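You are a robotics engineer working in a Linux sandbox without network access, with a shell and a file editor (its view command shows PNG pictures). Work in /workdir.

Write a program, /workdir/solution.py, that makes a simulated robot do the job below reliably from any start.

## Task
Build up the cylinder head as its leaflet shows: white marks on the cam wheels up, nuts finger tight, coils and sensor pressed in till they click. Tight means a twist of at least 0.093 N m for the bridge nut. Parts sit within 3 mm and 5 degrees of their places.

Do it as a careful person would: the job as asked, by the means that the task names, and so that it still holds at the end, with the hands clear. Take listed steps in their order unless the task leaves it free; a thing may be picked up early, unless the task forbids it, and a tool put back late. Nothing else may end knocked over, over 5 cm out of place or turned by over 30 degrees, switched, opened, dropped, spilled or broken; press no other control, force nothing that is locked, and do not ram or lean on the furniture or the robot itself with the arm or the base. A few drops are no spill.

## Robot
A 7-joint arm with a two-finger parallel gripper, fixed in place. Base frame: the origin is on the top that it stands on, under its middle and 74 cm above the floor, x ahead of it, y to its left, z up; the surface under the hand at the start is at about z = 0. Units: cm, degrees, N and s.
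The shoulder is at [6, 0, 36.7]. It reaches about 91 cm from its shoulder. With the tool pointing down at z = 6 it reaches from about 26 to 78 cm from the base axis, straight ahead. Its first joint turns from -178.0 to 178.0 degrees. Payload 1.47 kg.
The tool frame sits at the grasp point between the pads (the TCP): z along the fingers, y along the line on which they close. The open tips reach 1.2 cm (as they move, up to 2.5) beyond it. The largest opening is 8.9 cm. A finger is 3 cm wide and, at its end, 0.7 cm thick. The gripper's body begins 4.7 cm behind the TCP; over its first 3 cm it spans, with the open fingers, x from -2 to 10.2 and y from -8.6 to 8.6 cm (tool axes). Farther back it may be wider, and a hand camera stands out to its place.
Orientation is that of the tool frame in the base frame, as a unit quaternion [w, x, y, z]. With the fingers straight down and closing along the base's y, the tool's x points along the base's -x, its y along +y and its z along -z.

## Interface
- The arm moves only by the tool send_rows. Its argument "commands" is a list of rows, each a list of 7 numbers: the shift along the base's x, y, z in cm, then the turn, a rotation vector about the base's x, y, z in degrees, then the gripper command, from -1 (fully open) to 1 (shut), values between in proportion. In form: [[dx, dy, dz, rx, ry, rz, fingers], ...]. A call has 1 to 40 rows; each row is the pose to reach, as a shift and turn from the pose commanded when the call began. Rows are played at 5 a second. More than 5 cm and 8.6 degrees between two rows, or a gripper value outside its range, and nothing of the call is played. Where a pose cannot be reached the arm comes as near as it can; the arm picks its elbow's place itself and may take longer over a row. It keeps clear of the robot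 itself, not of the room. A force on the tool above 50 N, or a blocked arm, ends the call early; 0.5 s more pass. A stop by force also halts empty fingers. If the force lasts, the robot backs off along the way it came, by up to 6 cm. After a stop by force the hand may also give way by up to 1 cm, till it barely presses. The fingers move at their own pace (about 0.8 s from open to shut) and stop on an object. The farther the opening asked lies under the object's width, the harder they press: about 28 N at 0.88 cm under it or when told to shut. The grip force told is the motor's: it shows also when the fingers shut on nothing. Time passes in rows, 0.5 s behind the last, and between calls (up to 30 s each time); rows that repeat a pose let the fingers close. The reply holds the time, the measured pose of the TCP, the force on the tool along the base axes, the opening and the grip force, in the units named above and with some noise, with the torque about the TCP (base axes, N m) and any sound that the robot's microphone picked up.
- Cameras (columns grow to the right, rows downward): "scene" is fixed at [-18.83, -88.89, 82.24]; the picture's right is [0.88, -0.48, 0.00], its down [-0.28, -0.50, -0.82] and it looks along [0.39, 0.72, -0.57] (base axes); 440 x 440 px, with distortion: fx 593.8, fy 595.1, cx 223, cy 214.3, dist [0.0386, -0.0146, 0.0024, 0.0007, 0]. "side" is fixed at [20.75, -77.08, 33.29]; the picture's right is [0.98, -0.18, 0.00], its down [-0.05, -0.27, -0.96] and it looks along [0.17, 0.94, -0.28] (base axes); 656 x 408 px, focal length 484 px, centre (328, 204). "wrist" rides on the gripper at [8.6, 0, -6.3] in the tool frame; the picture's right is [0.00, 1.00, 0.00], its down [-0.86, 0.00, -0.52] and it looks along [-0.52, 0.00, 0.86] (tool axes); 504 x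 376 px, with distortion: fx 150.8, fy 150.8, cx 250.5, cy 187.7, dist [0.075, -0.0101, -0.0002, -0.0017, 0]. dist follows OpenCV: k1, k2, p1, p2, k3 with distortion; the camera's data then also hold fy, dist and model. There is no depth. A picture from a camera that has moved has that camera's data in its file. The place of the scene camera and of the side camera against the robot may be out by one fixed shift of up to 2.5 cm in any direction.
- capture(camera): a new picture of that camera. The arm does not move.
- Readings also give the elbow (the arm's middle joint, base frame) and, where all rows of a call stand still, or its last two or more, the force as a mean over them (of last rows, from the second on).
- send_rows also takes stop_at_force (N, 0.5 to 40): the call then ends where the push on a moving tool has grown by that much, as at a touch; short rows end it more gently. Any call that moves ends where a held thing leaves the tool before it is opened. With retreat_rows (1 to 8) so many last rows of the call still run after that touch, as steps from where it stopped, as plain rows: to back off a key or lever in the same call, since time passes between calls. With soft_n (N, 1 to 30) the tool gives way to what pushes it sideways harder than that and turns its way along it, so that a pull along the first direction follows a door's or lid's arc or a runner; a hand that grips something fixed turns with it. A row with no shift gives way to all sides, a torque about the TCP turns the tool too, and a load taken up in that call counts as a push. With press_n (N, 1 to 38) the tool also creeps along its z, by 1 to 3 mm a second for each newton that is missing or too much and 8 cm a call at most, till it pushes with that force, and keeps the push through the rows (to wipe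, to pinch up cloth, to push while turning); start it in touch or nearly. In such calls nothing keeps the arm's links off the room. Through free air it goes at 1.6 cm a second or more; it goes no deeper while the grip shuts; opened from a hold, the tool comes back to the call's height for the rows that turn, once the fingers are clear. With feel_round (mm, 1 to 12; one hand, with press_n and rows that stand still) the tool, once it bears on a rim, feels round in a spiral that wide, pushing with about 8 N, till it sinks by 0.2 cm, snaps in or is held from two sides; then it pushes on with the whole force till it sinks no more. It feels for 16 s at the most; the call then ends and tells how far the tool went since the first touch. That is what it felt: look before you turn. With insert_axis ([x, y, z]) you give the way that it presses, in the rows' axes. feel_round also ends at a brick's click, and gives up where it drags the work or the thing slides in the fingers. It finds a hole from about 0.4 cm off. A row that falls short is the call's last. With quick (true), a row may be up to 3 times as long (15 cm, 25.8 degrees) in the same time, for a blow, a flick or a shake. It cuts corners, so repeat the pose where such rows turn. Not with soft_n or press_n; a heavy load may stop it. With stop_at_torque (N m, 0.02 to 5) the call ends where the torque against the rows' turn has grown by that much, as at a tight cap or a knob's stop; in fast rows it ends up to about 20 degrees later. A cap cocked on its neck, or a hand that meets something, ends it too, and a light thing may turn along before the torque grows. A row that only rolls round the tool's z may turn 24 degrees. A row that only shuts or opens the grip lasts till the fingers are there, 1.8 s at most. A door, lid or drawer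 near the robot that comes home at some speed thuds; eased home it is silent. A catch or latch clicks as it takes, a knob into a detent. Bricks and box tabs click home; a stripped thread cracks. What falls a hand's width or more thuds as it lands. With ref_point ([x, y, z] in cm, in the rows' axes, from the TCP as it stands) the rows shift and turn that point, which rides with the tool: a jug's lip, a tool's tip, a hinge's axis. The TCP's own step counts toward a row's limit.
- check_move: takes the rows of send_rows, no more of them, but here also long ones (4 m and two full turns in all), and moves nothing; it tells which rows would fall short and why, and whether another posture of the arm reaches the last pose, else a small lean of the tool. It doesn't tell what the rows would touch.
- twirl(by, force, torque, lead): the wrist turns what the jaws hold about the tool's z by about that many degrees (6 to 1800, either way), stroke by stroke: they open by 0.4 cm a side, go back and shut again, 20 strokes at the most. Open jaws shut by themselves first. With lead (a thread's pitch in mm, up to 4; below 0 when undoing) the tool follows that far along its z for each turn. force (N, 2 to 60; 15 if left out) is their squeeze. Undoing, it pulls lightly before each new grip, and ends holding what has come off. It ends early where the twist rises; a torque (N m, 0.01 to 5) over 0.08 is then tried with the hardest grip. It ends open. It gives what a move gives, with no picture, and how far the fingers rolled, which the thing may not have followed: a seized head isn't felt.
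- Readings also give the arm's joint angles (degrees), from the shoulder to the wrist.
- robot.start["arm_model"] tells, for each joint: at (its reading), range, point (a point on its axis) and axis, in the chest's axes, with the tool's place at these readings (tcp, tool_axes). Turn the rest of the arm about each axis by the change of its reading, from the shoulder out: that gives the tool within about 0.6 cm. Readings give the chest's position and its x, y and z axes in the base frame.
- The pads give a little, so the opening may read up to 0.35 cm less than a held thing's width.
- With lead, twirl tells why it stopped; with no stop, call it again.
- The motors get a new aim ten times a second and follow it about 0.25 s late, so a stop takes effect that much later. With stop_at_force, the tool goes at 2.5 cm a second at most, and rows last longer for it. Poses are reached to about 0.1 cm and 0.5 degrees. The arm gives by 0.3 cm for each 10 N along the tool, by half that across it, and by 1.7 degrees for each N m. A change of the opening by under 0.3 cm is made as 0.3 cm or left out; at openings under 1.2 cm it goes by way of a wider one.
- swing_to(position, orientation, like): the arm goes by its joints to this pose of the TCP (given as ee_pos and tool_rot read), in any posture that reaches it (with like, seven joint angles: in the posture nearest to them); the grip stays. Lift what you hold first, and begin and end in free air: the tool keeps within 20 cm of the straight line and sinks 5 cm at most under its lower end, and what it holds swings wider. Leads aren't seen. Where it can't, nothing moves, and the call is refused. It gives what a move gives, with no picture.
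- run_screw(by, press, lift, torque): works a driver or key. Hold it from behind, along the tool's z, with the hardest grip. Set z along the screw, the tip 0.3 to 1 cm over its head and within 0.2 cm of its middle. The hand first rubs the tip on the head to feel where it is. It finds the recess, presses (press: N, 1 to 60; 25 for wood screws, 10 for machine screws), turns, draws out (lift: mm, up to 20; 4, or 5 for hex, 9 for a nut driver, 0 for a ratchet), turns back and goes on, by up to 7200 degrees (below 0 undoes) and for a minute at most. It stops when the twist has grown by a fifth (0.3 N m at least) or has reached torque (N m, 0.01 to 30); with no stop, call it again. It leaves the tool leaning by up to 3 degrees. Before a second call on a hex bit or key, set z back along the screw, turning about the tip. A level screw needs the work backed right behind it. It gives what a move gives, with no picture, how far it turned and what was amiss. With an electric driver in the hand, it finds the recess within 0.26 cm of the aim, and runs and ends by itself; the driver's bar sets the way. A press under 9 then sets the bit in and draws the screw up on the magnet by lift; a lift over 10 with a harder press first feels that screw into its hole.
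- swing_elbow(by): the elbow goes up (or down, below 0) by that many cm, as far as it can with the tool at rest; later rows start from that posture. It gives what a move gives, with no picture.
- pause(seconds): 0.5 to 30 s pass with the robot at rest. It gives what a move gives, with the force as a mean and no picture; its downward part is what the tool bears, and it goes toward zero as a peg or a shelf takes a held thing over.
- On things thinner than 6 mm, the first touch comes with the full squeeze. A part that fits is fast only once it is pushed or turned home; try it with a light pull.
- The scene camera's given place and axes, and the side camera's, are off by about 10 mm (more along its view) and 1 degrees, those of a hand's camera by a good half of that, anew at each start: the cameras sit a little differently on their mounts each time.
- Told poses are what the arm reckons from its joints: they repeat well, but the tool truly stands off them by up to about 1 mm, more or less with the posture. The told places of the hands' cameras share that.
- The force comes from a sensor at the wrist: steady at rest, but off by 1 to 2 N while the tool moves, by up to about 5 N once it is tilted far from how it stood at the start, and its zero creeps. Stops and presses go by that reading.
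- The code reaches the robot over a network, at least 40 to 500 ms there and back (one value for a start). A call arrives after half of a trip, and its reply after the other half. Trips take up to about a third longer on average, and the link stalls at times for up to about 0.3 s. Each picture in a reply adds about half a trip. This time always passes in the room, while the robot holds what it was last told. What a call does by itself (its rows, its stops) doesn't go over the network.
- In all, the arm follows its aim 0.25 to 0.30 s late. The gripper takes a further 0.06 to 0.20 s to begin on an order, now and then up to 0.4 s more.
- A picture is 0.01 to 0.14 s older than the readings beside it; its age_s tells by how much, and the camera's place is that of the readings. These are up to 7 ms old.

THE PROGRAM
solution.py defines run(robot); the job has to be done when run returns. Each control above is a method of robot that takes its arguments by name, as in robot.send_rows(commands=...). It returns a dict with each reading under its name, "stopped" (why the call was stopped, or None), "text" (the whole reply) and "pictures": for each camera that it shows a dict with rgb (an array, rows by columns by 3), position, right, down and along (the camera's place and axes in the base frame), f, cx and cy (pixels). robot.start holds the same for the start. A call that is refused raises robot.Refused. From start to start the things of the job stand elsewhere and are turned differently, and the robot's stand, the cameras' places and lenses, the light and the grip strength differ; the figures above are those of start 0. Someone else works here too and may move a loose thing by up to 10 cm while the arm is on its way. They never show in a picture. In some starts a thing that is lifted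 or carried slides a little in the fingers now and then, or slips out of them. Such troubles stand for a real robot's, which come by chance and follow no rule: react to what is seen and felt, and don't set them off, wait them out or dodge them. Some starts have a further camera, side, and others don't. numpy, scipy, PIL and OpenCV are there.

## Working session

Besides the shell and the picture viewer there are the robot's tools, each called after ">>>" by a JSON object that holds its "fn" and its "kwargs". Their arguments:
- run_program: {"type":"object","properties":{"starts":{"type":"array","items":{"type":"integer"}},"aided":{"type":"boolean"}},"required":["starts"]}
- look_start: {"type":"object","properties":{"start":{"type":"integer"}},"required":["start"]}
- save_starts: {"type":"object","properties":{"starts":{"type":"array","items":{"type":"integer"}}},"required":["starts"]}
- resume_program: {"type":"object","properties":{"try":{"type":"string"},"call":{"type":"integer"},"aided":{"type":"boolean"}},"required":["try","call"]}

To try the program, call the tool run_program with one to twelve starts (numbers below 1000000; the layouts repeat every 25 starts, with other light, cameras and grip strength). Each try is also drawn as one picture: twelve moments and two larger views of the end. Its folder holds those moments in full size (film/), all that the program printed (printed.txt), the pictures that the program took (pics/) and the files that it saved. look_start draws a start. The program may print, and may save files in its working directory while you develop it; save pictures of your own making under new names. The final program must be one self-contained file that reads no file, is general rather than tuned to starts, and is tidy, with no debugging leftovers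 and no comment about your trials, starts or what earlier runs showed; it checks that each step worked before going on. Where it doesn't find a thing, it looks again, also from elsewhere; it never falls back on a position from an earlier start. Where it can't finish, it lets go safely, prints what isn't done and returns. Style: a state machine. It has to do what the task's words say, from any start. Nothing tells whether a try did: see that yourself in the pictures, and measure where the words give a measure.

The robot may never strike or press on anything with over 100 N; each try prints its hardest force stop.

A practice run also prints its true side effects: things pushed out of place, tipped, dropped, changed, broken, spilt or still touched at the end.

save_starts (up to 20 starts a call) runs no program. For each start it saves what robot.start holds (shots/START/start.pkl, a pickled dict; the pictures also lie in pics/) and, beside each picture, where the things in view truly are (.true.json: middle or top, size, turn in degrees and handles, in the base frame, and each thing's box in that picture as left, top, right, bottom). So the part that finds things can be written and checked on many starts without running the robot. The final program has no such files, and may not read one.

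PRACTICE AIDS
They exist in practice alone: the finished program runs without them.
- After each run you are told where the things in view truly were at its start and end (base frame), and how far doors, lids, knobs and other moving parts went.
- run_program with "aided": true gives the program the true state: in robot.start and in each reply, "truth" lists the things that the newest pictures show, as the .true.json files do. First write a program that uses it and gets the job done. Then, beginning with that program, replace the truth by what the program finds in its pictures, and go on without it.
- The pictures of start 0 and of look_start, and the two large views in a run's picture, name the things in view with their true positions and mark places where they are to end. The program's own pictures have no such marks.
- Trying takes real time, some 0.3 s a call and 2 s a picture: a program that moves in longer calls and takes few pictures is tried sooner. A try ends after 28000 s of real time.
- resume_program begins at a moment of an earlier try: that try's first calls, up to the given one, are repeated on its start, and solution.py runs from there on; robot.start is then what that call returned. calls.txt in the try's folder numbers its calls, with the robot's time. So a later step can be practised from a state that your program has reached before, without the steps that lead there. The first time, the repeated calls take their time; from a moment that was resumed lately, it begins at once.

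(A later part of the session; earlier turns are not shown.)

```bash
cd /workdir/runs; for s in 127; do grep -nE '^!|passed its limit|Traceback' 041_start$s/log.txt; tail -150 041_start$s/log.txt | cut -c1-230; done
```

```text
80:! pick: the sensor seems to have been moved
166:! push: the bridge was pushed out, to be gripped
181:! push: the bridge was pushed out, to be gripped
196:! push: the bridge was pushed out, to be gripped
211:! push: the bridge was pushed out, to be gripped
309:! carry: the arm was stopped: the held thing left the tool; the commanded pose is now the measured one
649:! pick: the arm was stopped: stopped in row 1: the held thing left the tool; the commanded pose is now the measured one
693:! Not done: not fitted: bridge, nut, nut, nut, nut, coil, coil, sensor
  first 90.00 0.95 [0.10 0.39 -0.09]
  examined bridge 5 tilt 90.00 score 0.93 [19.74 51.5 0.98] T[0.06 -0.02 0.02]t90
CHOOSE #2263 t3506 cpu170 m308
  plan 11 bridge [19.74 51.5 0.98] STAGE t35 h0.5 5.05 w 2.00 lean 0 55
PICK #2263 t3506 cpu170 m308
  confirm 0.77 0.41 [19.69 51.5 0.98] [-0.05 -0.05 0.00] T[0.11 0.03 0.02]t90
  confirm 0.69 0.61 [19.74 51.5 0.98] [0.05 0.01 0.00] T[0.06 0.02 0.02]t90
  shut 2.13 2.00 [0.04 0.03 -0.03] [0.50 -1.10 2.20]
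  hand ref 2282 0.60 2.08 T[-0.01 0.07 0.02]t90
CARRY #2285 t3538 cpu170 m308
  hand now 2287 0.48 2.08 T[0.02 0.03 0.00]t90
SET_DOWN #2291 t3545 cpu171 m308
  hand now 2295 0.54 2.08 T[0.05 0.03 -0.03]t34
  down [-0.05 -0.06 0.05] None
CHOOSE #2305 t3566 cpu171 m308
SEARCH #2305 t3566 cpu171 m308
  scene 5 tap:0.85 coi:0.84 cam:0.54 inl:1.00 exh:1.00 coi:0.74 sen:0.77 bri:0.77 tap:1.00 nut:0.84
CHOOSE #2323 t3590 cpu171 m308
EXAMINE #2323 t3590 cpu171 m308
  first 90.00 0.34 [0.08 0.41 -0.09]
  examined bridge 5 tilt 90.00 score 0.91 [19.76 51.4 0.98] T[0.04 0.02 0.02]t90
CHOOSE #2364 t3663 cpu173 m308
  plan 11 bridge [19.76 51.4 0.98] STAGE t35 h0.5 5.08 w 2.00 lean 0 55
PICK #2364 t3663 cpu173 m308
  confirm 0.77 0.41 [19.77 51.4 0.98] [0.01 -0.03 0.00] T[0.03 0.05 0.02]t90
  confirm 0.72 0.61 [19.78 51.4 0.98] [0.01 0.01 0.00] T[0.02 0.04 0.02]t90
  shut 2.13 2.00 [0.00 -0.03 0.04] [0.30 -0.40 0.20]
  hand ref 2383 0.56 2.13 T[-0.01 0.04 0.02]t90
CARRY #2386 t3695 cpu173 m308
  hand now 2388 0.43 2.08 T[-0.06 0.04 -0.04]t90
SET_DOWN #2391 t3701 cpu174 m308
  hand now 2395 0.55 2.08 T[0.06 -0.02 -0.04]t35
  down [0.05 -0.03 0.04] None
CHOOSE #2405 t3722 cpu174 m308
SEARCH #2405 t3722 cpu174 m308
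  scene 5 tap:0.85 coi:0.84 cam:0.54 inl:1.00 exh:1.00 coi:0.74 sen:0.77 bri:0.77 tap:1.00 nut:0.84
CHOOSE #2423 t3747 cpu174 m308
EXAMINE #2423 t3747 cpu174 m308
  first 90.00 0.97 [0.06 0.40 -0.09]
  examined bridge 5 tilt 90.00 score 0.92 [19.88 51.5 0.98] T[0.02 -0.07 0.02]t90
CHOOSE #2464 t3819 cpu176 m308
  plan 11 bridge [19.88 51.5 0.98] STAGE t35 h0.5 5.06 w 2.00 lean 0 55
PICK #2464 t3819 cpu176 m308
  confirm 0.80 0.41 [19.88 51.4 0.98] [-0.00 -0.02 -0.00] T[0.02 -0.04 0.02]t90
  confirm 0.75 0.61 [19.88 51.4 0.98] [0.01 -0.00 0.00] T[0.02 -0.04 0.02]t90
  shut 2.08 2.00 [0.02 -0.02 0.05] [0.40 -0.60 0.20]
  hand ref 2483 0.62 2.08 T[-0.02 0.02 0.02]t90
CARRY #2486 t3851 cpu176 m308
  hand now 2488 0.50 2.08 T[-0.08 -0.02 0.06]t90
SET_DOWN #2491 t3856 cpu177 m308
  hand now 2495 0.40 SLID [0.37 -0.18 -0.30] [-1.71 0.51 -2.19] 2.08 T[0.19 -0.08 -0.20]t35
  down [0.03 0.02 0.03] None
CHOOSE #2505 t3877 cpu177 m308
SEARCH #2505 t3877 cpu177 m308
  scene 5 tap:0.85 coi:0.84 cam:0.54 inl:1.00 exh:1.00 coi:0.74 sen:0.77 bri:0.76 tap:1.00 nut:0.84
CHOOSE #2523 t3900 cpu177 m308
EXAMINE #2523 t3900 cpu177 m308
  first 90.00 0.98 [0.08 0.42 -0.09]
  examined bridge 5 tilt 90.00 score 0.91 [19.62 51.7 0.98] T[-0.02 -0.06 0.02]t90
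CHOOSE #2565 t3977 cpu179 m308
  plan 11 bridge [19.62 51.7 0.98] STAGE t35 h0.5 5.02 w 2.00 lean 0 55
PICK #2565 t3977 cpu179 m308
  confirm 0.76 0.41 [19.58 51.6 0.98] [-0.03 -0.04 0.00] T[0.02 -0.03 0.02]t90
  confirm 0.73 0.54 [19.60 51.6 0.98] [0.02 0.01 0.00] T[-0.00 -0.04 0.02]t90
  shut 2.08 2.00 [-0.05 0.01 0.06] [0.30 -0.90 0.00]
  hand ref 2584 0.63 2.08 T[-0.03 0.09 0.02]t90
CARRY #2587 t4007 cpu179 m308
  hand now 2589 0.53 2.08 T[-0.05 0.06 0.02]t90
SET_DOWN #2593 t4013 cpu179 m308
  hand now 2597 0.53 2.08 T[-0.01 -0.03 -0.02]t35
  down [-0.00 0.02 0.08] None
CHOOSE #2607 t4033 cpu179 m308
SEARCH #2607 t4033 cpu179 m308
  scene 5 tap:0.85 coi:0.84 cam:0.54 inl:1.00 exh:1.00 coi:0.74 sen:0.77 bri:0.77 tap:1.00 nut:0.84
CHOOSE #2625 t4059 cpu180 m308
EXAMINE #2625 t4059 cpu180 m308
  first 90.00 0.88 [0.00 0.17 -0.09]
  examined bridge 5 tilt 90.00 score 0.92 [20.2 51.4 0.98] T[0.03 -0.08 0.02]t90
CHOOSE #2666 t4135 cpu182 m308
  plan 11 bridge [20.2 51.4 0.98] STAGE t35 h0.5 5.03 w 2.00 lean 0 55
PICK #2666 t4135 cpu182 m308
  confirm 0.81 0.51 [20.2 51.3 0.98] [-0.01 -0.10 0.00] T[0.04 0.03 0.02]t90
  confirm 0.75 0.62 [20.2 51.3 0.98] [0.01 0.05 0.00] T[0.02 -0.02 0.02]t90
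  shut 2.08 2.00 [-0.02 -0.01 0.01] [0.00 -0.40 0.20]
  hand ref 2685 0.59 2.08 T[0.01 -0.03 0.02]t90
CARRY #2688 t4167 cpu182 m308
  hand now 2690 0.51 2.08 T[-0.03 0.05 0.04]t90
SET_DOWN #2694 t4173 cpu182 m308
  hand now 2698 0.53 2.08 T[-0.05 0.01 0.03]t35
  down [0.00 -0.02 0.02] None
CHOOSE #2708 t4194 cpu182 m308
SEARCH #2708 t4194 cpu182 m308
  scene 5 tap:0.85 coi:0.84 cam:0.54 inl:1.00 exh:1.00 coi:0.74 sen:0.77 bri:0.77 tap:1.00 nut:0.84
CHOOSE #2726 t4218 cpu183 m308
EXAMINE #2726 t4218 cpu183 m308
  first 90.00 0.94 [0.09 0.37 -0.09]
  examined bridge 5 tilt 90.00 score 0.92 [19.86 51.5 0.98] T[0.04 0.03 0.02]t90
CHOOSE #2767 t4291 cpu184 m308
  plan 11 bridge [19.86 51.5 0.98] STAGE t35 h0.5 5.08 w 2.00 lean 0 55
PICK #2767 t4291 cpu185 m308
  confirm 0.77 0.41 [19.86 51.4 0.98] [0.00 -0.04 0.00] T[0.04 0.07 0.02]t90
  confirm 0.73 0.61 [19.87 51.4 0.98] [0.01 0.01 -0.00] T[0.03 0.07 0.02]t90
  shut 2.08 2.00 [-0.01 0.00 0.01] [0.40 -0.50 -0.10]
  hand ref 2786 0.60 2.08 T[-0.02 0.05 0.02]t90
    stopped send_rows 2789 stopped in row 1: the held thing left the tool; the commanded pose is now the measured one [19.87 51.5 8.06] 0.00
! pick: the arm was stopped: stopped in row 1: the held thing left the tool; the commanded pose is now the measured one
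RECOVER #2789 t4323 cpu185 m308
CHOOSE #2792 t4326 cpu185 m308
SEARCH #2792 t4326 cpu185 m308
  scene 5 tap:0.85 coi:0.84 cam:0.54 inl:1.00 exh:1.00 coi:0.74 sen:0.77 bri:0.77 tap:1.00 nut:0.84
CHOOSE #2809 t4349 cpu186 m308
EXAMINE #2809 t4349 cpu186 m308
  first 90.00 0.94 [0.01 0.11 -0.09]
  examined bridge 5 tilt 90.00 score 0.92 [19.16 52.0 0.98] T[0.04 0.04 0.02]t90
CHOOSE #2851 t4423 cpu187 m308
  plan 11 bridge [19.16 52.0 0.98] STAGE t35 h0.5 5.07 w 2.00 lean 0 55
PICK #2851 t4423 cpu188 m308
  confirm 0.78 0.41 [19.17 52.0 0.98] [0.01 0.02 0.00] T[0.03 0.02 0.02]t90
  confirm 0.73 0.58 [19.19 52.0 0.98] [0.02 -0.01 0.00] T[0.01 0.03 0.02]t90
  shut 2.08 2.00 [0.04 -0.03 -0.00] [0.10 -0.60 1.90]
  hand ref 2870 0.66 2.08 T[-0.07 0.04 0.02]t90
CARRY #2873 t4455 cpu188 m308
  hand now 2875 0.48 2.08 T[-0.04 0.05 0.10]t90
SET_DOWN #2878 t4460 cpu188 m308
  hand now 2882 0.56 2.08 T[0.03 0.04 0.01]t35
  down [0.01 -0.03 0.05] None
CHOOSE #2892 t4480 cpu188 m308
SEARCH #2892 t4480 cpu188 m308
  scene 5 tap:0.85 coi:0.84 cam:0.54 inl:1.00 exh:1.00 coi:0.74 sen:0.77 bri:0.76 tap:1.00 nut:0.84
CHOOSE #2910 t4504 cpu189 m308
EXAMINE #2910 t4504 cpu189 m308
  first 90.00 0.93 [0.02 0.13 -0.09]
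  examined bridge 5 tilt 90.00 score 0.91 [20.7 51.1 0.98] T[0.06 -0.02 0.02]t90
CHOOSE #2951 t4578 cpu190 m308
  plan 11 bridge [20.7 51.1 0.98] STAGE t35 h0.5 5.08 w 2.00 lean 0 55
PICK #2951 t4578 cpu191 m308
  confirm 0.75 0.41 [20.7 51.1 0.98] [-0.01 -0.05 -0.00] T[0.07 0.03 0.02]t90
  confirm 0.73 0.61 [20.7 51.1 0.98] [0.02 0.03 0.00] T[0.05 0.00 0.02]t90
  shut 2.13 2.00 [-0.04 0.08 0.05] [0.50 -0.30 0.40]
  hand ref 2970 0.64 2.08 T[-0.02 0.03 0.02]t90
CARRY #2973 t4610 cpu191 m308
  hand now 2975 0.51 2.08 T[0.03 0.03 0.09]t90
SET_DOWN #2978 t4615 cpu191 m308
  hand now 2982 0.50 2.08 T[0.23 -0.08 -0.12]t36
  down [0.06 0.02 -0.03] None
CHOOSE #2992 t4635 cpu191 m308
SEARCH #2992 t4635 cpu191 m308
  scene 5 tap:0.85 coi:0.84 cam:0.54 inl:1.00 exh:1.00 coi:0.74 sen:0.77 bri:0.76 tap:1.00 nut:0.84
FINISH #3010 t4659 cpu192 m308
! Not done: not fitted: bridge, nut, nut, nut, nut, coil, coil, sensor
```

```bash
cd /workdir/runs; for s in 152 173; do echo == $s; grep -nE 'passed its limit' -B14 -A10 041_start$s/log.txt | cut -c1-260; done
```

```text
== 152
42-CHOOSE #179 t258 cpu39 m231
43-  plan 2 tappet [54.4 -6.11 1.30]  1.93 w 2.80 lean 0 0
44-PICK #179 t258 cpu40 m231
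45-  confirm 0.80 0.98 [54.5 -6.10 1.30] [0.05 0.00 0.00] T[-0.17 0.00 0.00]t0
46-  confirm 0.74 1.00 [54.4 -6.12 1.30] [-0.04 -0.02 0.00] T[-0.13 0.02 0.00]t0
47-  shut 2.80 2.80 [-0.04 -0.01 -0.01] [0.10 0.20 0.10]
48-  hand ref 199 0.69 2.80 T[-0.04 0.02 0.00]t0
49-CARRY #202 t289 cpu40 m231
50-  hand now 204 0.69 2.80 T[-0.04 0.03 -0.01]t0
51-INSERT #206 t292 cpu40 m231
52-  hand now 208 0.85 2.80 T[0.03 0.03 -0.03]t0
53-  hand now 212 0.80 2.80 T[0.01 0.11 -0.06]t0
54-  head 0.58 [-0.03 -0.01 0.05] T[-0.09 0.10 0.05]t0
55-  lowered True 0.68 [0.00 0.90 -0.90] 2.80
56:    stopped send_rows 220 stopped in row 6: the force on the tool passed its limit at 97 N (the readings are from after the stop); the commanded pose is now the measured one [30.0 4.30 9.67] 2.80
57:  felt round -0.08 [-0.06 0.10] [1.20 0.10 1.40] stopped in row 6: the force on the tool passed its limit at 97 N (the readings are from after the stop); the commanded pose is now the measured one
58-  lowered True -0.08 [1.20 0.10 1.40] 2.80
59-CHECK #223 t326 cpu40 m231
60-  head 0.73 [-0.01 -0.00 -0.04] T[-0.09 0.10 0.05]t0
61-  check 1 0.66 [-0.03 -0.03 -0.16] 0.00 T[-0.10 0.04 0.00]t0
62-READ_MARKS #225 t327 cpu40 m231
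63-CHOOSE #225 t327 cpu40 m231
64-  plan 3 tappet [34.9 -16.54 1.30]  1.23 w 2.80 lean 0 0
65-PICK #225 t327 cpu41 m231
66-  confirm 0.81 0.98 [34.9 -16.50 1.30] [0.06 0.04 0.00] T[-0.12 0.10 0.00]t0
67-  confirm 0.74 1.00 [34.9 -16.55 1.30] [-0.00 -0.04 0.00] T[-0.12 0.15 0.00]t0
== 173
4-CHOOSE #87 t124 cpu34 m208
5-  plan 0 tappet [28.5 -36.8 1.30]  1.83 w 2.80 lean 0 0
6-PICK #87 t124 cpu35 m208
7-  confirm 0.84 0.98 [28.6 -36.8 1.30] [0.03 -0.03 0.00] T[-0.07 0.02 0.00]t0
8-  confirm 0.79 0.99 [28.5 -36.8 1.30] [-0.03 -0.01 0.00] T[-0.04 0.03 0.00]t0
9-  shut 2.79 2.80 [-0.01 0.02 0.03] [0.40 0.40 2.20]
10-  hand ref 106 0.61 2.79 T[0.00 0.01 0.00]t0
11-CARRY #109 t183 cpu36 m208
12-  hand now 111 0.62 2.79 T[-0.02 0.03 0.01]t0
13-INSERT #114 t189 cpu36 m208
14-  hand now 116 0.53 2.79 T[0.07 -0.03 0.03]t0
15-  hand now 120 0.74 2.79 T[0.05 -0.03 0.02]t0
16-  head 0.59 [-0.03 0.10 0.01] T[-0.00 -0.05 0.05]t0
17-  lowered True 0.76 [-1.30 -2.50 1.50] 2.79
18:    stopped send_rows 128 stopped in row 6: the force on the tool passed its limit at 50 N (the readings are from after the stop); the commanded pose is now the measured one [38.9 6.11 9.53] 2.79
19:  felt round -0.28 [-0.06 -0.16] [-0.10 0.40 0.10] stopped in row 6: the force on the tool passed its limit at 50 N (the readings are from after the stop); the commanded pose is now the measured one
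20-  lowered True -0.28 [-0.10 0.40 0.10] 2.79
21-CHECK #131 t214 cpu36 m208
22-  head 0.67 [-0.01 0.13 -0.05] T[-0.00 -0.05 0.05]t0
23-  check 1 0.80 [-0.05 -0.01 -0.24] 0.00 T[-0.02 -0.03 -0.00]t0
24-READ_MARKS #133 t216 cpu36 m208
25-CHOOSE #133 t216 cpu36 m208
26-  plan 1 tappet [33.1 -30.3 1.30]  1.64 w 2.80 lean 0 0
27-PICK #133 t216 cpu37 m208
28-  confirm 0.94 0.98 [33.1 -30.2 1.30] [0.06 0.09 0.00] T[-0.02 -0.11 0.00]t0
29-  confirm 0.95 1.00 [33.1 -30.2 1.30] [-0.01 -0.03 0.00] T[-0.01 -0.08 0.00]t0
```

```bash
cd /workdir; sed -n 1,257p src/30_things.py | grep -n "BRIDGE = " -B3 -A16; sed -n 1,135p src/62_grips.py
```

```text
# ---------------------------------------------------------------------------------------------------------
# Ways to hold the parts
# ---------------------------------------------------------------------------------------------------------

PAD_HALF_WIDTH, PAD_LENGTH = 1.55, 3.4
SPINS = turn(Z, np.arange(0.0, 360.0, 15.0))
ENDS = turn(Z, [0.0, 180.0])


@dataclass(eq=False)
class Grip:
    """The tool's pose in a part's frame, the part's width there, and whether it can be fitted while held so."""
    tool: np.ndarray
    width: float
    cost: float = 0.0
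    fits: bool = True


@dataclass
class Section:
    """A piece of a part that the pads can take: `span` along the z axis of each of the `frames`.

    A slant of 0 points the tool down that axis, one of 90 across it, and the pads end `reach` beyond it. Along
    the axis they are placed by their lowest corner (`floors`) or by their middle (`middles`). The part's
    `weight` acts at the height `balance`.
    """
    width: float
    span: tuple
    slants: tuple
    reaches: tuple
    floors: tuple = ()
    middles: tuple = ()
    frames: tuple = (np.eye(4),)
    weight: float = 0.0
    balance: float = 0.0

    def hold(self, tool, heights):
        """How firmly the pads lie on the axis at these heights, from 0 at their border to 1."""
        x, _, z = apply(inverse(tool), lattice(0, 0, heights)).T
        tip = tip_reach(self.width)
        return ramp(np.minimum.reduce([PAD_HALF_WIDTH - np.abs(x), tip - z, z - tip + PAD_LENGTH]), 0.0, 0.7) + 1e-9

    def grips(self):
        heights, anywhere = spread(*self.span, 0.05), spread(-6, 6, 0.05)
        for slant, reach in itertools.product(self.slants, self.reaches):
            level = turn(Y, -float(slant)) @ POINTING_DOWN
            corners = apply(level, lattice(BOTH * PAD_HALF_WIDTH, 0, tip_reach(self.width)))
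            level = moved(level, [reach - corners[:, 0].max(), 0, -corners[:, 2].min()])
            middle = np.average(anywhere, weights=self.hold(level, anywhere))
            for height in [*self.floors, *np.subtract(self.middles, middle)]:
                tool = moved(level, height * Z)
                hold = self.hold(tool, heights)
                held = 0.05 * hold.sum()
                strain = self.weight * abs(np.average(heights, weights=hold) - self.balance) / held
                if held > 0.2 and strain < 14:
                    cost = 0.5 / held + 0.06 * strain + 0.05 * abs(reach - PAD_HALF_WIDTH)
                    yield from (Grip(frame @ tool @ end, self.width, cost) for frame in self.frames for end in ENDS)


def shaft_frames(spins, y=0.0, z=0.0):
    """Frames whose z axis runs along a part's x axis, and whose x axis points down at a spin of 0."""
    return shift(0, y, z) @ turn(X, np.asarray(spins, float)) @ turn(Y, 90.0)


SLANTS = np.arange(0, 181, 15)
LOBES = Section(3.7, (-4.65, 0.4), (75, 90, 105), (1.4,), (), (-2.1,), shaft_frames([0, -15, 15], 0.35), 6.7, -1.7)
CAM_SECTIONS = [LOBES, replace(LOBES, slants=(60, 120), reaches=(1.45,)), replace(LOBES, slants=(45, 52, 128, 135), reaches=(1.9,)),
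                replace(LOBES, frames=shaft_frames([165, 180, 195], 0.35)),
                replace(LOBES, width=3.0, frames=shaft_frames([70, 90, 110, 250, 270, 290])),
                Section(2.04, (0.4, 3.75), (90,), (1.0,), (), (2.07,), shaft_frames(np.arange(0, 360, 15)), 6.7, -1.7)]
BRIDGE_FACES = shaft_frames([0, 90, 180, 270], z=1.07)
SECTIONS = {
    TAPPET: [Section(2.8, (0, 2.6), SLANTS[:7], (1.15, 1.55, 2.1), (0.3, 1.25), frames=(shift(), flipped(2.6)))],
    INLET_CAM: CAM_SECTIONS,
    EXHAUST_CAM: CAM_SECTIONS,
    BRIDGE: [Section(2.0, (-7.3, 7.3), SLANTS[2:7], (0.75,), (), np.arange(-6.4, 6.5, 1.6), BRIDGE_FACES, 1.4),
             Section(2.0, (-3.0, 3.0), (75, 90), (0.35,), (), (0.0,), BRIDGE_FACES @ shift(-0.72), 1.4)],
    NUT: [Section(1.4, (0.25, 1.3), SLANTS[:7], (0.55, 1.0, 1.55, 2.1), (0.42,)),
          Section(1.4, (0.25, 1.3), (97,), (0.52,), (0.4,)),
          Section(1.6, (0.9, 1.35), SLANTS[:7], (0.6, 1.55, 2.1), (0.2,), frames=(flipped(1.35),))],
    COIL: [Section(3.0, (9.75, 12.45), SLANTS[:10], (0.9, 1.25, 1.55, 2.1), (8.8, 9.5, 10.3), weight=1.9, balance=7.5),
           Section(2.0, (0, 9.75), SLANTS[2:11], (0.8,), (), np.arange(1.4, 8, 1.6), weight=1.9, balance=7.5)],
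    SENSOR: [Section(2.6, (2.4, 4.3), SLANTS[:10], (0.5, 1.05, 1.55, 2.1), (1.5, 2.0, 2.5)),
             Section(1.6, (0, 1.5), SLANTS[4:9], (0.9,), (), (-0.6, -0.1)),
             Section(1.6, (4.3, 5.5), SLANTS[4:9], (0.9,), (), (6.1, 6.4)),
             Section(5.5, (-0.7, 0.7), (0,), (0.8, 1.55, 2.3), (-0.9, -0.4), frames=(shift(z=2.75) @ turn(X, 90.0),))],
}

# How parts are held in their seats: a camshaft to turn it, a coil or the sensor to press it home.
WHEEL_RIM = Section(6.3, (-12.05, -11.05), SLANTS[4:9], (0.6, 1.2), (), (-12.2,), shaft_frames([0]))
SEATED_SECTIONS = {INLET_CAM: WHEEL_RIM, EXHAUST_CAM: WHEEL_RIM,
                   COIL: Section(3.0, (9.75, 12.45), SLANTS[:4], (1.55,), (9.6,), frames=SPINS[:12]),
                   SENSOR: Section(2.6, (2.4, 4.3), SLANTS[:3], (1.55,), (2.75,), frames=SPINS[:12])}


def symmetries(kind):
    return SPINS if kind.is_round else ENDS if kind is BRIDGE else ENDS[:1]


def can_fit(kind, tool):
    """Whether a part held so can be fitted: nuts and bridges have to be held from above and near their middle."""
    slant, middle = angle_between(tool[:3, 2], -Z), apply(inverse(tool), kind.middle)
    return kind not in (NUT, BRIDGE) or slant < 35 and abs(middle[0]) < 2.5


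@lru_cache(maxsize=None)
def grips_of(kind):
    """The grips in which nothing but the pads touches the part."""
    found = []
    for section in SECTIONS[kind]:
        grips, balls = list(section.grips()), np.concatenate(finger_balls(round(section.width + 0.4, 1)))
        room = ball_room(np.array([grip.tool for grip in grips]), balls, kind.solids)
        found += [replace(grip, fits=can_fit(kind, grip.tool)) for grip, gap in zip(grips, room) if gap > 0.05]
    return found


# ---------------------------------------------------------------------------------------------------------
# Ways for the hand to a part's place and away from it
# ---------------------------------------------------------------------------------------------------------

WIDE, NARROW, NUT_OPENING = 1.8, 0.8, 2.3
HOVER_HEIGHT = 17.5
CARRY_HEIGHTS = np.array([10.0, 13.0, 15.7, HOVER_HEIGHT])
STEEPEST_LEAN = 78.0


@dataclass
class Lane:
    """Straight lines from a place up to where the arm can swing, and the arm's posture up there."""
    stops: list
    joints: np.ndarray
```

```bash
cd /workdir/runs; sed -n 295,345p 041_start127/log.txt | cut -c1-200; echo; grep -h "STAGE t" 03[0-9]*/log.txt 04*/log.txt | awk '{print $3, $(NF-7),$(NF-6), "w",$(NF-3)}' | sort | uniq -c
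```

```text
  check 1 0.86 [0.03 -0.02 0.08] 0.00 T[0.05 -0.05 0.03]t0
READ_MARKS #974 t1515 cpu128 m308
  mark in 1.14 0.70 tilt2
  mark ex -0.51 0.88 tilt1
CHOOSE #983 t1529 cpu128 m308
  plan 11 bridge [20.3 47.4 1.07]  0.78 w 2.00 lean 0 0
PICK #983 t1529 cpu128 m308
  confirm 0.91 0.98 [20.3 47.4 1.08] [0.01 -0.04 0.00] T[-0.02 0.02 0.02]t0
  confirm 0.87 0.99 [20.3 47.4 1.08] [0.01 0.02 0.00] T[-0.03 0.01 0.02]t0
  shut 2.00 2.00 [0.01 0.07 0.05] [-0.40 -0.70 0.50]
  hand ref 1002 0.79 2.00 T[-0.11 -0.00 0.02]t0
CARRY #1005 t1561 cpu128 m308
  hand now 1007 0.70 2.00 T[-0.04 -0.01 -0.03]t0
    stopped swing_to 1008 the held thing left the tool; the commanded pose is now the measured one [37.5 31.8 16.53] 0.00
! carry: the arm was stopped: the held thing left the tool; the commanded pose is now the measured one
RECOVER #1008 t1564 cpu129 m308
CHOOSE #1011 t1567 cpu129 m308
SEARCH #1011 t1567 cpu129 m308
  scene 5 tap:0.85 coi:0.84 cam:0.54 inl:1.00 exh:1.00 coi:0.74 sen:0.77 bri:0.76 tap:1.00 nut:0.84
CHOOSE #1031 t1594 cpu129 m308
EXAMINE #1031 t1594 cpu129 m308
  first 175.85 0.96 [0.09 0.06 0.29]
  examined bridge 4 tilt 90.56 score 0.95 [32.3 37.3 1.10] T[0.02 -0.03 -0.10]t90
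CHOOSE #1064 t1651 cpu131 m308
  plan 11 bridge [32.3 37.3 1.10] STAGE t35 h1.0 6.42 w 2.00 lean 1 55
PICK #1064 t1651 cpu132 m308
  confirm 0.78 0.55 [32.3 37.3 1.10] [0.01 -0.05 0.00] T[0.01 0.02 -0.10]t90
  confirm 0.82 0.50 [32.3 37.3 1.10] [-0.01 0.03 -0.00] T[0.02 -0.01 -0.10]t90
  shut 2.13 2.00 [0.03 -0.06 0.01] [-0.20 -0.90 0.30]
  hand ref 1083 0.82 2.13 T[-0.06 0.00 -0.10]t90
CARRY #1086 t1684 cpu132 m308
  hand now 1088 0.84 2.08 T[-0.06 0.01 -0.05]t91
SET_DOWN #1092 t1692 cpu132 m308
  hand now 1096 0.72 2.08 T[0.12 -0.05 -0.09]t35
  down [0.09 -0.04 0.02] None
CHOOSE #1106 t1713 cpu132 m308
SEARCH #1106 t1713 cpu132 m308
  scene 5 tap:0.85 coi:0.84 cam:0.54 inl:1.00 exh:1.00 coi:0.74 sen:0.77 bri:0.77 tap:1.00 nut:0.84
CHOOSE #1125 t1741 cpu133 m308
EXAMINE #1125 t1741 cpu133 m308
  first 90.00 0.35 [0.13 0.41 -0.09]
  examined bridge 5 tilt 90.00 score 0.93 [21.3 51.2 0.98] T[0.00 0.00 0.02]t90
CHOOSE #1166 t1812 cpu135 m308
  plan 11 bridge [21.3 51.2 0.98] STAGE t35 h0.5 5.05 w 2.00 lean 0 55
PICK #1166 t1812 cpu135 m308
  confirm 0.76 0.41 [21.3 51.1 0.98] [-0.05 -0.06 0.00] T[0.05 0.06 0.02]t90
  confirm 0.72 0.62 [21.3 51.2 0.98] [0.05 0.02 0.00] T[0.00 0.04 0.02]t90
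  shut 2.08 2.00 [-0.04 0.05 -0.02] [-0.30 -1.20 1.70]
  hand ref 1185 0.65 2.08 T[-0.09 0.06 0.02]t90
CARRY #1188 t1843 cpu135 m308
  hand now 1190 0.48 2.08 T[-0.07 0.04 0.05]t90

     10 bridge t0 h0.0 w 2.00
     20 bridge t35 h0.5 w 2.00
      1 bridge t35 h1.0 w 2.00
     23 coil t87 h0.0 w 2.00
     10 nut t0 h0.0 w 1.40
      1 nut t35 h0.0 w 1.40
      3 sensor t90 h0.0 w 1.60
      9 sensor t90 h0.0 w 2.60
      7 sensor t90 h0.0 w 5.50
      7 tappet t0 h0.0 w 2.80
      4 tappet t0 h0.5 w 2.80
      4 tappet t90 h0.0 w 2.80
```

```bash
cd /workdir; grep -n "BRIDGE" src/30_things.py; sed -n '/^def bridge/,/^NUT/p' src/30_things.py | head -40; grep -n "bridge" -i src/30_things.py | head; cd runs; grep -l "bridge.*STAGE t35" */log.txt; grep -h "STAGE t35" 0[0-3]*/log.txt | head -20; ls ../start0/pics; ls 041_start127/pics | wc -l
```

```text
230:TAPPET, BRIDGE, NUT, COIL, SENSOR = tappet_kind(), bridge_kind(), nut_kind(), coil_kind(), sensor_kind()
234:         SENSOR: (1, 0.47), BRIDGE: (2, 0.62), TAPPET: (8, 0.52), NUT: (4, 0.66)}
255:         + [Seat(BRIDGE, shift(x, 0, 9.6) @ turn(Z, 90.0), 2.9) for x in BOTH * 9.6]
def bridge_kind():
    parts = [box((-5.55, 5.55), (-0.98, 0.98), (0, 2.15))] + [cylinder(1.03, (0, 2.15), end * 6.63) for end in BOTH]
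    holes = [circle(0.43, 2.15, end * 6.63) for end in BOTH]
    marks = [Mark(Colour.GREY, lattice([0, -1.8, 1.8, -3.6, 3.6, -5.4, 5.4], 0, 1.8)),
             Mark(Colour.GREY, lattice(spread(-6, 6, 3), BOTH * 2.2, 2.1), False),
             Mark(Colour.GREY, lattice(BOTH * 7.1, BOTH * 0.4, 1.9)),
             Mark(Colour.GREY, lattice(BOTH * 8.8, [-1, 0, 1], 2.1), False)]
    chord = box(BOTH * 0.3, (0, 0), (1.18, 1.18))
    arches = [chord.at(shift(x, y) @ turn(Y, angle)) for x, y, angle in zip(*product(BOTH * 4.2, BOTH * 0.98, spread(-68, 68, 28)))]
    upsets = [Rest(shift(z=0.98) @ turn(X, 90.0)), Rest(flipped(2.15))]
    return Kind("bridge", parts, parts + holes, marks, 0.8, upsets=upsets, detail=Kind("arches", parts, arches, [], 0.6))


def nut_kind():
    parts = [cylinder(0.83, (0, 0.25)), cylinder(0.69, (0.25, 1.35))]
    marks = [Mark(Colour.DARK, np.r_[lattice(0, 0, 0.65), ring(0.35, 0.65, 4)]), Mark(Colour.DARK, ring(1.6, 0.9), False),
             Mark(Colour.GREY, ring(1.8, 0.9), False)]
    upsets = [Rest(lying(0.82, -7.0), (0.05, 0, 4)), Rest(flipped(1.35))]
    return Kind("nut", parts, [*parts, circle(0.4, 1.35), circle(0.4, 0)], marks, 0.4, upsets=upsets)


def coil_kind():
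    """Its frame, like the sensor's: origin at the tip, z along the body."""
    parts = [cylinder(1.0, (0, 2.6)), cylinder(1.0, (2.6, 9.75)), cylinder(1.43, (9.75, 12.45)), cylinder(0.8, (12.45, 13.6)),
             cylinder(1.5, (10.1, 10.78))]
    marks = [Mark(Colour.DULL, lattice(0, 0, [11.7, 0.7, 1.3, 1.9]), share=0.8),
             Mark(Colour.ORANGE, ring(1.45, 10.45, 12), share=0.25),
             Mark(Colour.GREY, lattice(0, 0, [*spread(3.5, 9, 1.2), 11.7, 12.9]), share=0.55),
             Mark(Colour.GREY, lattice(0, BOTH * 2.1, [1, 4, 7]), False)]
    rests = [Rest(lying(0.95, 3.3), (0.5, 0, 6)), Rest(shift()), Rest(shift(z=1.0), (0.6, 1, 1), 3.6)]
    return Kind("coil", parts, parts, marks, 0.7, rests)


def sensor_kind():
    parts = [cylinder(0.8, (0, 2.4)), cylinder(1.3, (2.4, 4.3)), cylinder(0.8, (4.3, 5.5)), cylinder(0.85, (1.53, 1.88))]
    marks = [Mark(Colour.GREEN, np.r_[lattice(0, 0, [3.4, 4.8]), ring(0.7, 3.4, 4)]),
             Mark(Colour.GREY, lattice(0, 0, [0.4, 0.8])),
             Mark(Colour.GREEN, np.r_[lattice(0, 0, [0.3, 6.6]), lattice(0, BOTH * 2.1, 3.4)], False)]
    rests = [Rest(lying(1.3), (0.2, 0, 8)), Rest(lying(2.6), (0.5, 0, 12)), Rest(shift()), Rest(shift(z=1.2), (0.3, 1, 1), 3.6)]
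    return Kind("sensor", parts, parts, marks, 0.5, rests)
184:def bridge_kind():
194:    return Kind("bridge", parts, parts + holes, marks, 0.8, upsets=upsets, detail=Kind("arches", parts, arches, [], 0.6))
230:TAPPET, BRIDGE, NUT, COIL, SENSOR = tappet_kind(), bridge_kind(), nut_kind(), coil_kind(), sensor_kind()
234:         SENSOR: (1, 0.47), BRIDGE: (2, 0.62), TAPPET: (8, 0.52), NUT: (4, 0.66)}
255:         + [Seat(BRIDGE, shift(x, 0, 9.6) @ turn(Z, 90.0), 2.9) for x in BOTH * 9.6]
036_start102/log.txt
041_start127/log.txt
  plan 15 nut [14.26 42.6 0.74] STAGE t35 h0.0 4.73 w 1.40 lean 0 63
  plan 11 bridge [20.2 10.71 13.17] STAGE t35 h0.5 6.47 w 2.00 lean 12 55
000_scene.json
000_scene.png
000_side.json
000_side.png
000_wrist.json
000_wrist.png
936
```

```bash
cd /workdir; sed -n 135,270p src/62_grips.py; sed -n '/^def tip_reach/,/^def arm_room/p' src/20_robot.py; grep -n "def hand_room" -A14 src/*.py
```

```text
@dataclass
class Visit:
    """A pose of the empty hand, the arm's posture there, and the lane that leads to it."""
    tool: np.ndarray
    joints: np.ndarray
    lane: Lane


@dataclass
class Way:
    """Where the part and the tool are at a place, how far the fingers open there, and the lanes of the empty
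    and the loaded hand."""
    part: np.ndarray
    tool: np.ndarray
    opening: float
    empty: Lane
    loaded: Lane
    cost: float


def load_of(kind, grip):
    """The balls of a held part in the tool frame."""
    return np.c_[apply(inverse(grip.tool), kind.balls[:, :3]), kind.balls[:, 3]]


def lean_cost(tools):
    lean = angle_between(tools[..., :3, 2], -Z) / 45
    return 0.5 * lean + 0.4 * lean ** 2


class Place:
    """A pose at which a part is picked up or put down. It has to rise by `lift` before it can move sideways.

    Where it is `screwed` on, the hand needs room to turn, and would rather hold it on the tool's own axis.
    """

    def __init__(self, kind, pose, obstacles, lift=0.7, screwed=False):
        self.kind, self.pose, self.obstacles, self.lift, self.screwed = kind, pose, obstacles, lift, screwed
        self.own, self.ways, self.supply = placed(kind.solids, pose), {}, {}

    def choices(self, grip):
        """Those of the part's like poses at which the tool points downward and its tips are above the bench."""
        parts = self.pose @ symmetries(self.kind)
        tools = parts @ grip.tool
        corners = apply(tools, lattice(BOTH * PAD_HALF_WIDTH, BOTH * (grip.width / 2 + 1.1), tip_reach(grip.width)))
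        return parts[(angle_between(tools[:, :3, 2], -Z) < STEEPEST_LEAN) & (corners[..., 2].min(1) > TIP_MARGIN)]

    def holding_cost(self, grip):
        return self.screwed * (4 * length(grip.tool[:2, 3]) + angle_between(grip.tool[:3, 2], -Z) / 8)

    def least_cost(self, grip):
        return lean_cost(self.choices(grip) @ grip.tool).min(initial=np.inf) + self.holding_cost(grip)

    def way(self, grip):
        """The best way to the place with that grip, or None."""
        if grip not in self.ways:
            self.supply[grip] = self.find_ways(grip)
            self.reject(grip)
        return self.ways[grip]

    def reject(self, grip):
        """Goes on to the next best way with that grip."""
        self.ways[grip] = next(self.supply[grip], None)

    def find_ways(self, grip):
        parts = self.choices(grip)
        if not len(parts):
            return
        tools, load = parts @ grip.tool, load_of(self.kind, grip)
        wide, narrow, shut = (hand_room(tools, grip.width + extra, self.obstacles) for extra in (WIDE, NARROW, 0.0))
        wide = np.minimum(wide, hand_room(tools, grip.width + WIDE, [BENCH]) + 0.3)
        free = np.flatnonzero((np.minimum(narrow, shut) > 0) & (hand_room(tools, grip.width + NARROW, [BENCH]) > 0))
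        if not len(free):
            return
        joints, costs = best_postures(tools[free], self.obstacles + [BENCH], load)
        costs += lean_cost(tools[free]) + 0.5 * np.maximum(1 - np.minimum(narrow, shut)[free], 0) + 0.3 * (wide[free] < 0.3)
        for k in np.argsort(costs)[:min(np.isfinite(costs).sum(), 5)]:
            tool, opening = tools[free[k]], grip.width + (WIDE if wide[free[k]] > 0.3 else NARROW)
            if self.screwed and np.ptp(turning_room(tool, joints[k], self.pose[:3, 3], NUT_OPENING, self.obstacles)) < 70:
                continue
            empty = self.lane(tool, joints[k], opening, NO_LOAD)
            loaded = empty and self.lane(tool, joints[k], grip.width, load)
            if loaded:
                yield Way(parts[free[k]], tool, opening, empty, loaded, costs[k] + self.holding_cost(grip))

    def visits(self, tools, gap, room, most, costs=0.0):
        """Visits to up to so many of the tool poses, the easiest first; `room` is what the hand has to spare at each."""
        costs = costs + lean_cost(tools) + 0.5 * np.maximum(1 - room, 0)
        free = np.argsort(np.where(room > 0, costs, np.inf))[:min(np.sum(room > 0), 150)]
        if len(free):
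            joints, posture_costs = best_postures(tools[free], self.obstacles + [BENCH])
            for k in np.argsort(costs[free] + posture_costs)[:min(np.isfinite(posture_costs).sum(), most)]:
                lane = self.lane(tools[free[k]], joints[k], gap, NO_LOAD)
                if lane:
                    yield Visit(tools[free[k]], joints[k], lane)

    def lane(self, tool, joints, gap, load):
        """A free lane from the tool's pose upward, or None.

        The empty hand would rather back along its fingers. A part is lifted no higher than it has to be.
        """
        back, start = -tool[:3, 2], moved(tool, self.lift * Z * bool(len(load)))
        outward = unit((tool[:3, 3] - SHOULDER) * [1, 1, 0])
        exits = [8 * back, 3 * Z, 9 * unit(back * [1, 1, 0]), 4 * back + 6 * outward]
        balls = np.concatenate([*finger_balls(round(gap, 1)), load])
        for way_out in ([exits[1], exits[0], *exits[2:]] if len(load) else exits):
            stops = [tool, start, moved(start, way_out)]
            lowest = np.min(apply(stops[-1], balls[:, :3])[:, 2] - balls[:, 3])
            tops = moved(stops[-1], np.outer(np.maximum(CARRY_HEIGHTS - lowest, 0.5), Z))
            roomy = tops[ball_room(tops, balls, self.obstacles + STAND) > 3.0] if len(load) else []
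            stops.append([*roomy, tops[-1]][0])
            tools = along(stops, 1.2)
            if (hand_room(tools, gap, self.obstacles + [BENCH]).min() > -0.03
                    and (len(load) or hand_room(tools, gap, self.own).min() > -TIP_MARGIN)
                    and ball_room(along(stops[1:], 1.2), load, self.obstacles + STAND).min() > -0.2):
                track = follow(joints, along(stops, 3.0))
                if track is not None and arm_room(track, self.obstacles + [BENCH], load).min() > 0:
                    return Lane([stop for stop, before in zip(stops[1:], stops) if not np.allclose(stop, before)], track[-1])
        return None


def best_grip(start, end, grips, limit=np.inf):
    """The grip that serves both places best, and its cost; None and infinity if none stays under the limit."""
    bounds = np.array([grip.cost + start.least_cost(grip) for grip in grips])
    bounds += [end.least_cost(grip) if np.isfinite(bound) else 0.0 for grip, bound in zip(grips, bounds)]
    best, best_cost = None, np.inf
    for k in np.argsort(bounds):
        if bounds[k] + 0.8 >= min(best_cost, limit):
            break
        grip = grips[k]
        if start.way(grip) and end.way(grip):
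            cost = grip.cost + start.way(grip).cost + end.way(grip).cost
            if cost < min(best_cost, limit):
                best, best_cost = grip, cost
    return best, best_cost
def tip_reach(gap):
    """How far the finger tips stand beyond the TCP at this opening."""
    return float(np.interp(gap, [0, 0.9, 1.8, 3.1, 4.5, 5.6, 6.7, 7.8, 8.9],
                           [2.45, 2.5, 2.53, 2.48, 2.38, 2.2, 1.96, 1.65, 1.23]))


@lru_cache(maxsize=None)
def finger_solids(gap):
    tip, face = tip_reach(gap), gap / 2
    elbow_y, elbow_z = np.interp(gap, [0, 2.2, 8.9], [4.5, 5.3, 7.8]), np.interp(gap, [0, 2.2, 8.9], [-4.9, -5.3, -7.5])
    link = np.array([0, elbow_y - face - 1.2, elbow_z - tip + 4.8])
    one = [box((-1.55, 1.55), (face, face + 0.7), (tip - 4.3, tip)),
           box((-1.0, 1.0), (face + 0.3, face + 1.3), (tip - 4.3, tip - 1.3)),
           box((-1.3, 1.3), (face, face + 1.9), (tip - 5.6, tip - 4.0)),
           box((-1.1, 1.1), (-0.6, length(link) + 0.9), (-0.8, 0.8)).at(
               shift(0, face + 1.2, tip - 4.8) @ turn(X, np.degrees(np.arctan2(link[2], link[1]))))]
    return one + [solid.at(turn(Z, 180.0)) for solid in one]


PALM = [box((-2.6, 2.6), (-5.3, 5.3), (-10, -4.7)), box((-3.7, 3.7), (-5.3, 5.3), (-16.3, -9.5)),
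        box((-5.8, -3.0), (-1.4, 1.4), (-12.7, -8.1))]
CAMERA_BODY = [box((-1.8, 1.8), (-1.6, 1.6), (-2.9, 0.3)).at(CAMERA_MOUNT),
               box((0, 6.5), (-0.6, 0.6), (-0.6, 0.6)).at(shift(3.3, 0, -12.9) @ turn(Y, -37.0))]


@lru_cache(maxsize=None)
def finger_balls(gap):
    """Balls on the two finger tips and balls on the rest of the hand, in the tool frame."""
    fingers = balls_of(finger_solids(gap))
    tips = fingers[:, 2] > tip_reach(gap) - 3.0
    corners = lattice(BOTH * 1.55, np.outer(BOTH, gap / 2 + np.array([0, 0.7])).ravel(), tip_reach(gap))
    return np.r_[fingers[tips], np.c_[corners, np.zeros(8)]], np.concatenate([fingers[~tips], balls_of(PALM + CAMERA_BODY)])


def link_frames(joints):
    """The frames behind each of the seven joints; the last one is the tool's."""
    offsets = (SHOULDER, 0 * X, 0 * X, UPPER_ARM, FOREARM, 0 * X, WRIST_TO_TCP)
    frames, frame = [], np.eye(4)
    for k in range(7):
        frame = frame @ shift(*offsets[k]) @ turn(JOINT_AXES[k], joints[..., k] + (180.0 if k == 6 else 0.0))
        frames.append(frame)
    return frames


def tool_pose(joints):
    return link_frames(np.asarray(joints, float))[-1]


def postures(tools, rolls):
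    """All joint solutions for the tool poses (n) at the given angles of the last joint (m), as (n, 4 m, 7).

    Solutions that do not exist are NaN.
    """
    hand = tools[:, None, :3, :3] @ turn(Z, 180.0 - rolls)[:, :3, :3]
    reach = tools[:, None, :3, 3] - hand @ WRIST_TO_TCP - SHOULDER
    upper, fore = length(UPPER_ARM), length(FOREARM)
    stretched = np.arctan2(UPPER_ARM[0], UPPER_ARM[2]) - np.arctan2(FOREARM[0], FOREARM[2])
    seen = np.einsum("nmij,nmi->nmj", hand, reach)
    found = []
    with np.errstate(invalid="ignore"):
        q4 = stretched + np.arccos((length(reach) ** 2 - upper ** 2 - fore ** 2) / (2 * upper * fore))
        along = UPPER_ARM[0] * np.sin(q4) + UPPER_ARM[2] * np.cos(q4) + FOREARM[2]
        opening = np.arccos(along / np.hypot(seen[..., 0], seen[..., 2]))
        for side in (1, -1):
            q6 = side * opening - np.arctan2(seen[..., 0], seen[..., 2])
            q5 = np.pi - np.arctan2(seen[..., 1], np.cos(q6) * seen[..., 0] + np.sin(q6) * seen[..., 2])
            c4, s4, c5, s5, c6, s6 = (f(q) for q in (q4, q5, q6) for f in (np.cos, np.sin))
            up = np.stack([c6 * c5 * -s4 - s6 * c4, s5 * s4, s6 * c5 * -s4 + c6 * c4], -1)
            across = np.stack([c6 * s5, c5, s6 * s5], -1)
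            up, across = (np.einsum("nmij,nmj->nmi", hand, vector) for vector in (up, across))
            q1, q2 = np.arctan2(up[..., 1], up[..., 0]), np.arccos(np.clip(up[..., 2], -1, 1))
            q3 = np.arctan2(across[..., 2], -np.cross(across, up)[..., 2])
            for a, b, c in ((q1, q2, q3), (q1 + np.pi, -q2, q3 + np.pi)):
                found.append(np.stack([a, b, c, q4, q5, q6, np.radians(rolls) + 0 * q4], -1))
    joints = np.degrees(np.concatenate(found, 1))
    joints[..., [0, 2, 4, 5]] = wrap(joints[..., [0, 2, 4, 5]])
    return joints


def limit_margin(joints):
    return np.minimum(joints - JOINT_LIMITS[:, 0], JOINT_LIMITS[:, 1] - joints).min(-1)


def posture_cost(joints):
    """Low for postures with the elbow up and room left in each joint; infinite for impossible ones."""
    margin = limit_margin(joints)
    swivel = np.abs(np.sin(np.radians(joints[..., 1])) * np.sin(np.radians(joints[..., 2])))
    cost = (np.abs(joints[..., 2]) / 150 + 1.5 * swivel + np.abs(joints[..., 4]) / 150
            + np.maximum(12 - margin, 0) / 8 + np.maximum(np.abs(joints[..., 6]) - 130, 0) / 60
            + np.maximum(55 - joints[..., 3], 0) / 15)
    return np.where((margin > 2) & (joints[..., 3] > 33), cost, np.inf)


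def arm_balls(joints):
    """Centres (..., n, 3) and radii (n) of the balls on the links, and the joint that carries each."""
    frames = link_frames(joints)
    centres = [apply(frames[k - 1], np.array(balls)[:, :3]) for k, balls in LINK_BALLS.items()]
    radii, carriers = np.array([(ball[3], k) for k, balls in LINK_BALLS.items() for ball in balls]).T
    return np.concatenate(centres, -2), radii, carriers
src/60_paths.py:19:def hand_room(tools, gap, obstacles):
src/60_paths.py-20-    """The gap that the hand has to spare at each pose."""
src/60_paths.py-21-    tips, rest = finger_balls(round(gap, 1))
src/60_paths.py-22-    solids = obstacles + STAND_ZONE
src/60_paths.py-23-    return np.minimum(ball_room(tools, tips, solids) - TIP_MARGIN, ball_room(tools, rest, solids) - HAND_MARGIN)
src/60_paths.py-24-
src/60_paths.py-25-
src/60_paths.py-26-def arm_room(joints, obstacles, load=NO_LOAD):
src/60_paths.py-27-    """The gap that the arm's links have to spare in each posture, from the room and from the robot itself."""
src/60_paths.py-28-    centres, radii, carriers = arm_balls(joints)
src/60_paths.py-29-    carried = np.r_[HAND_BULK, load[::6]]
src/60_paths.py-30-    hand = apply(tool_pose(joints), carried[:, :3])
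src/60_paths.py-31-    upper, outer, inner, wrist = carriers <= 2, carriers >= 4, carriers <= 4, carriers >= 5
src/60_paths.py-32-    gaps = [clearance(centres[:, outer], radii[outer], obstacles + STAND), clearance(centres[:, upper], radii[upper], STAND[2:3])]
src/60_paths.py-33-    for some, some_radii, others in ((hand, carried[:, 3], inner), (centres[:, wrist], radii[wrist], upper)):
```

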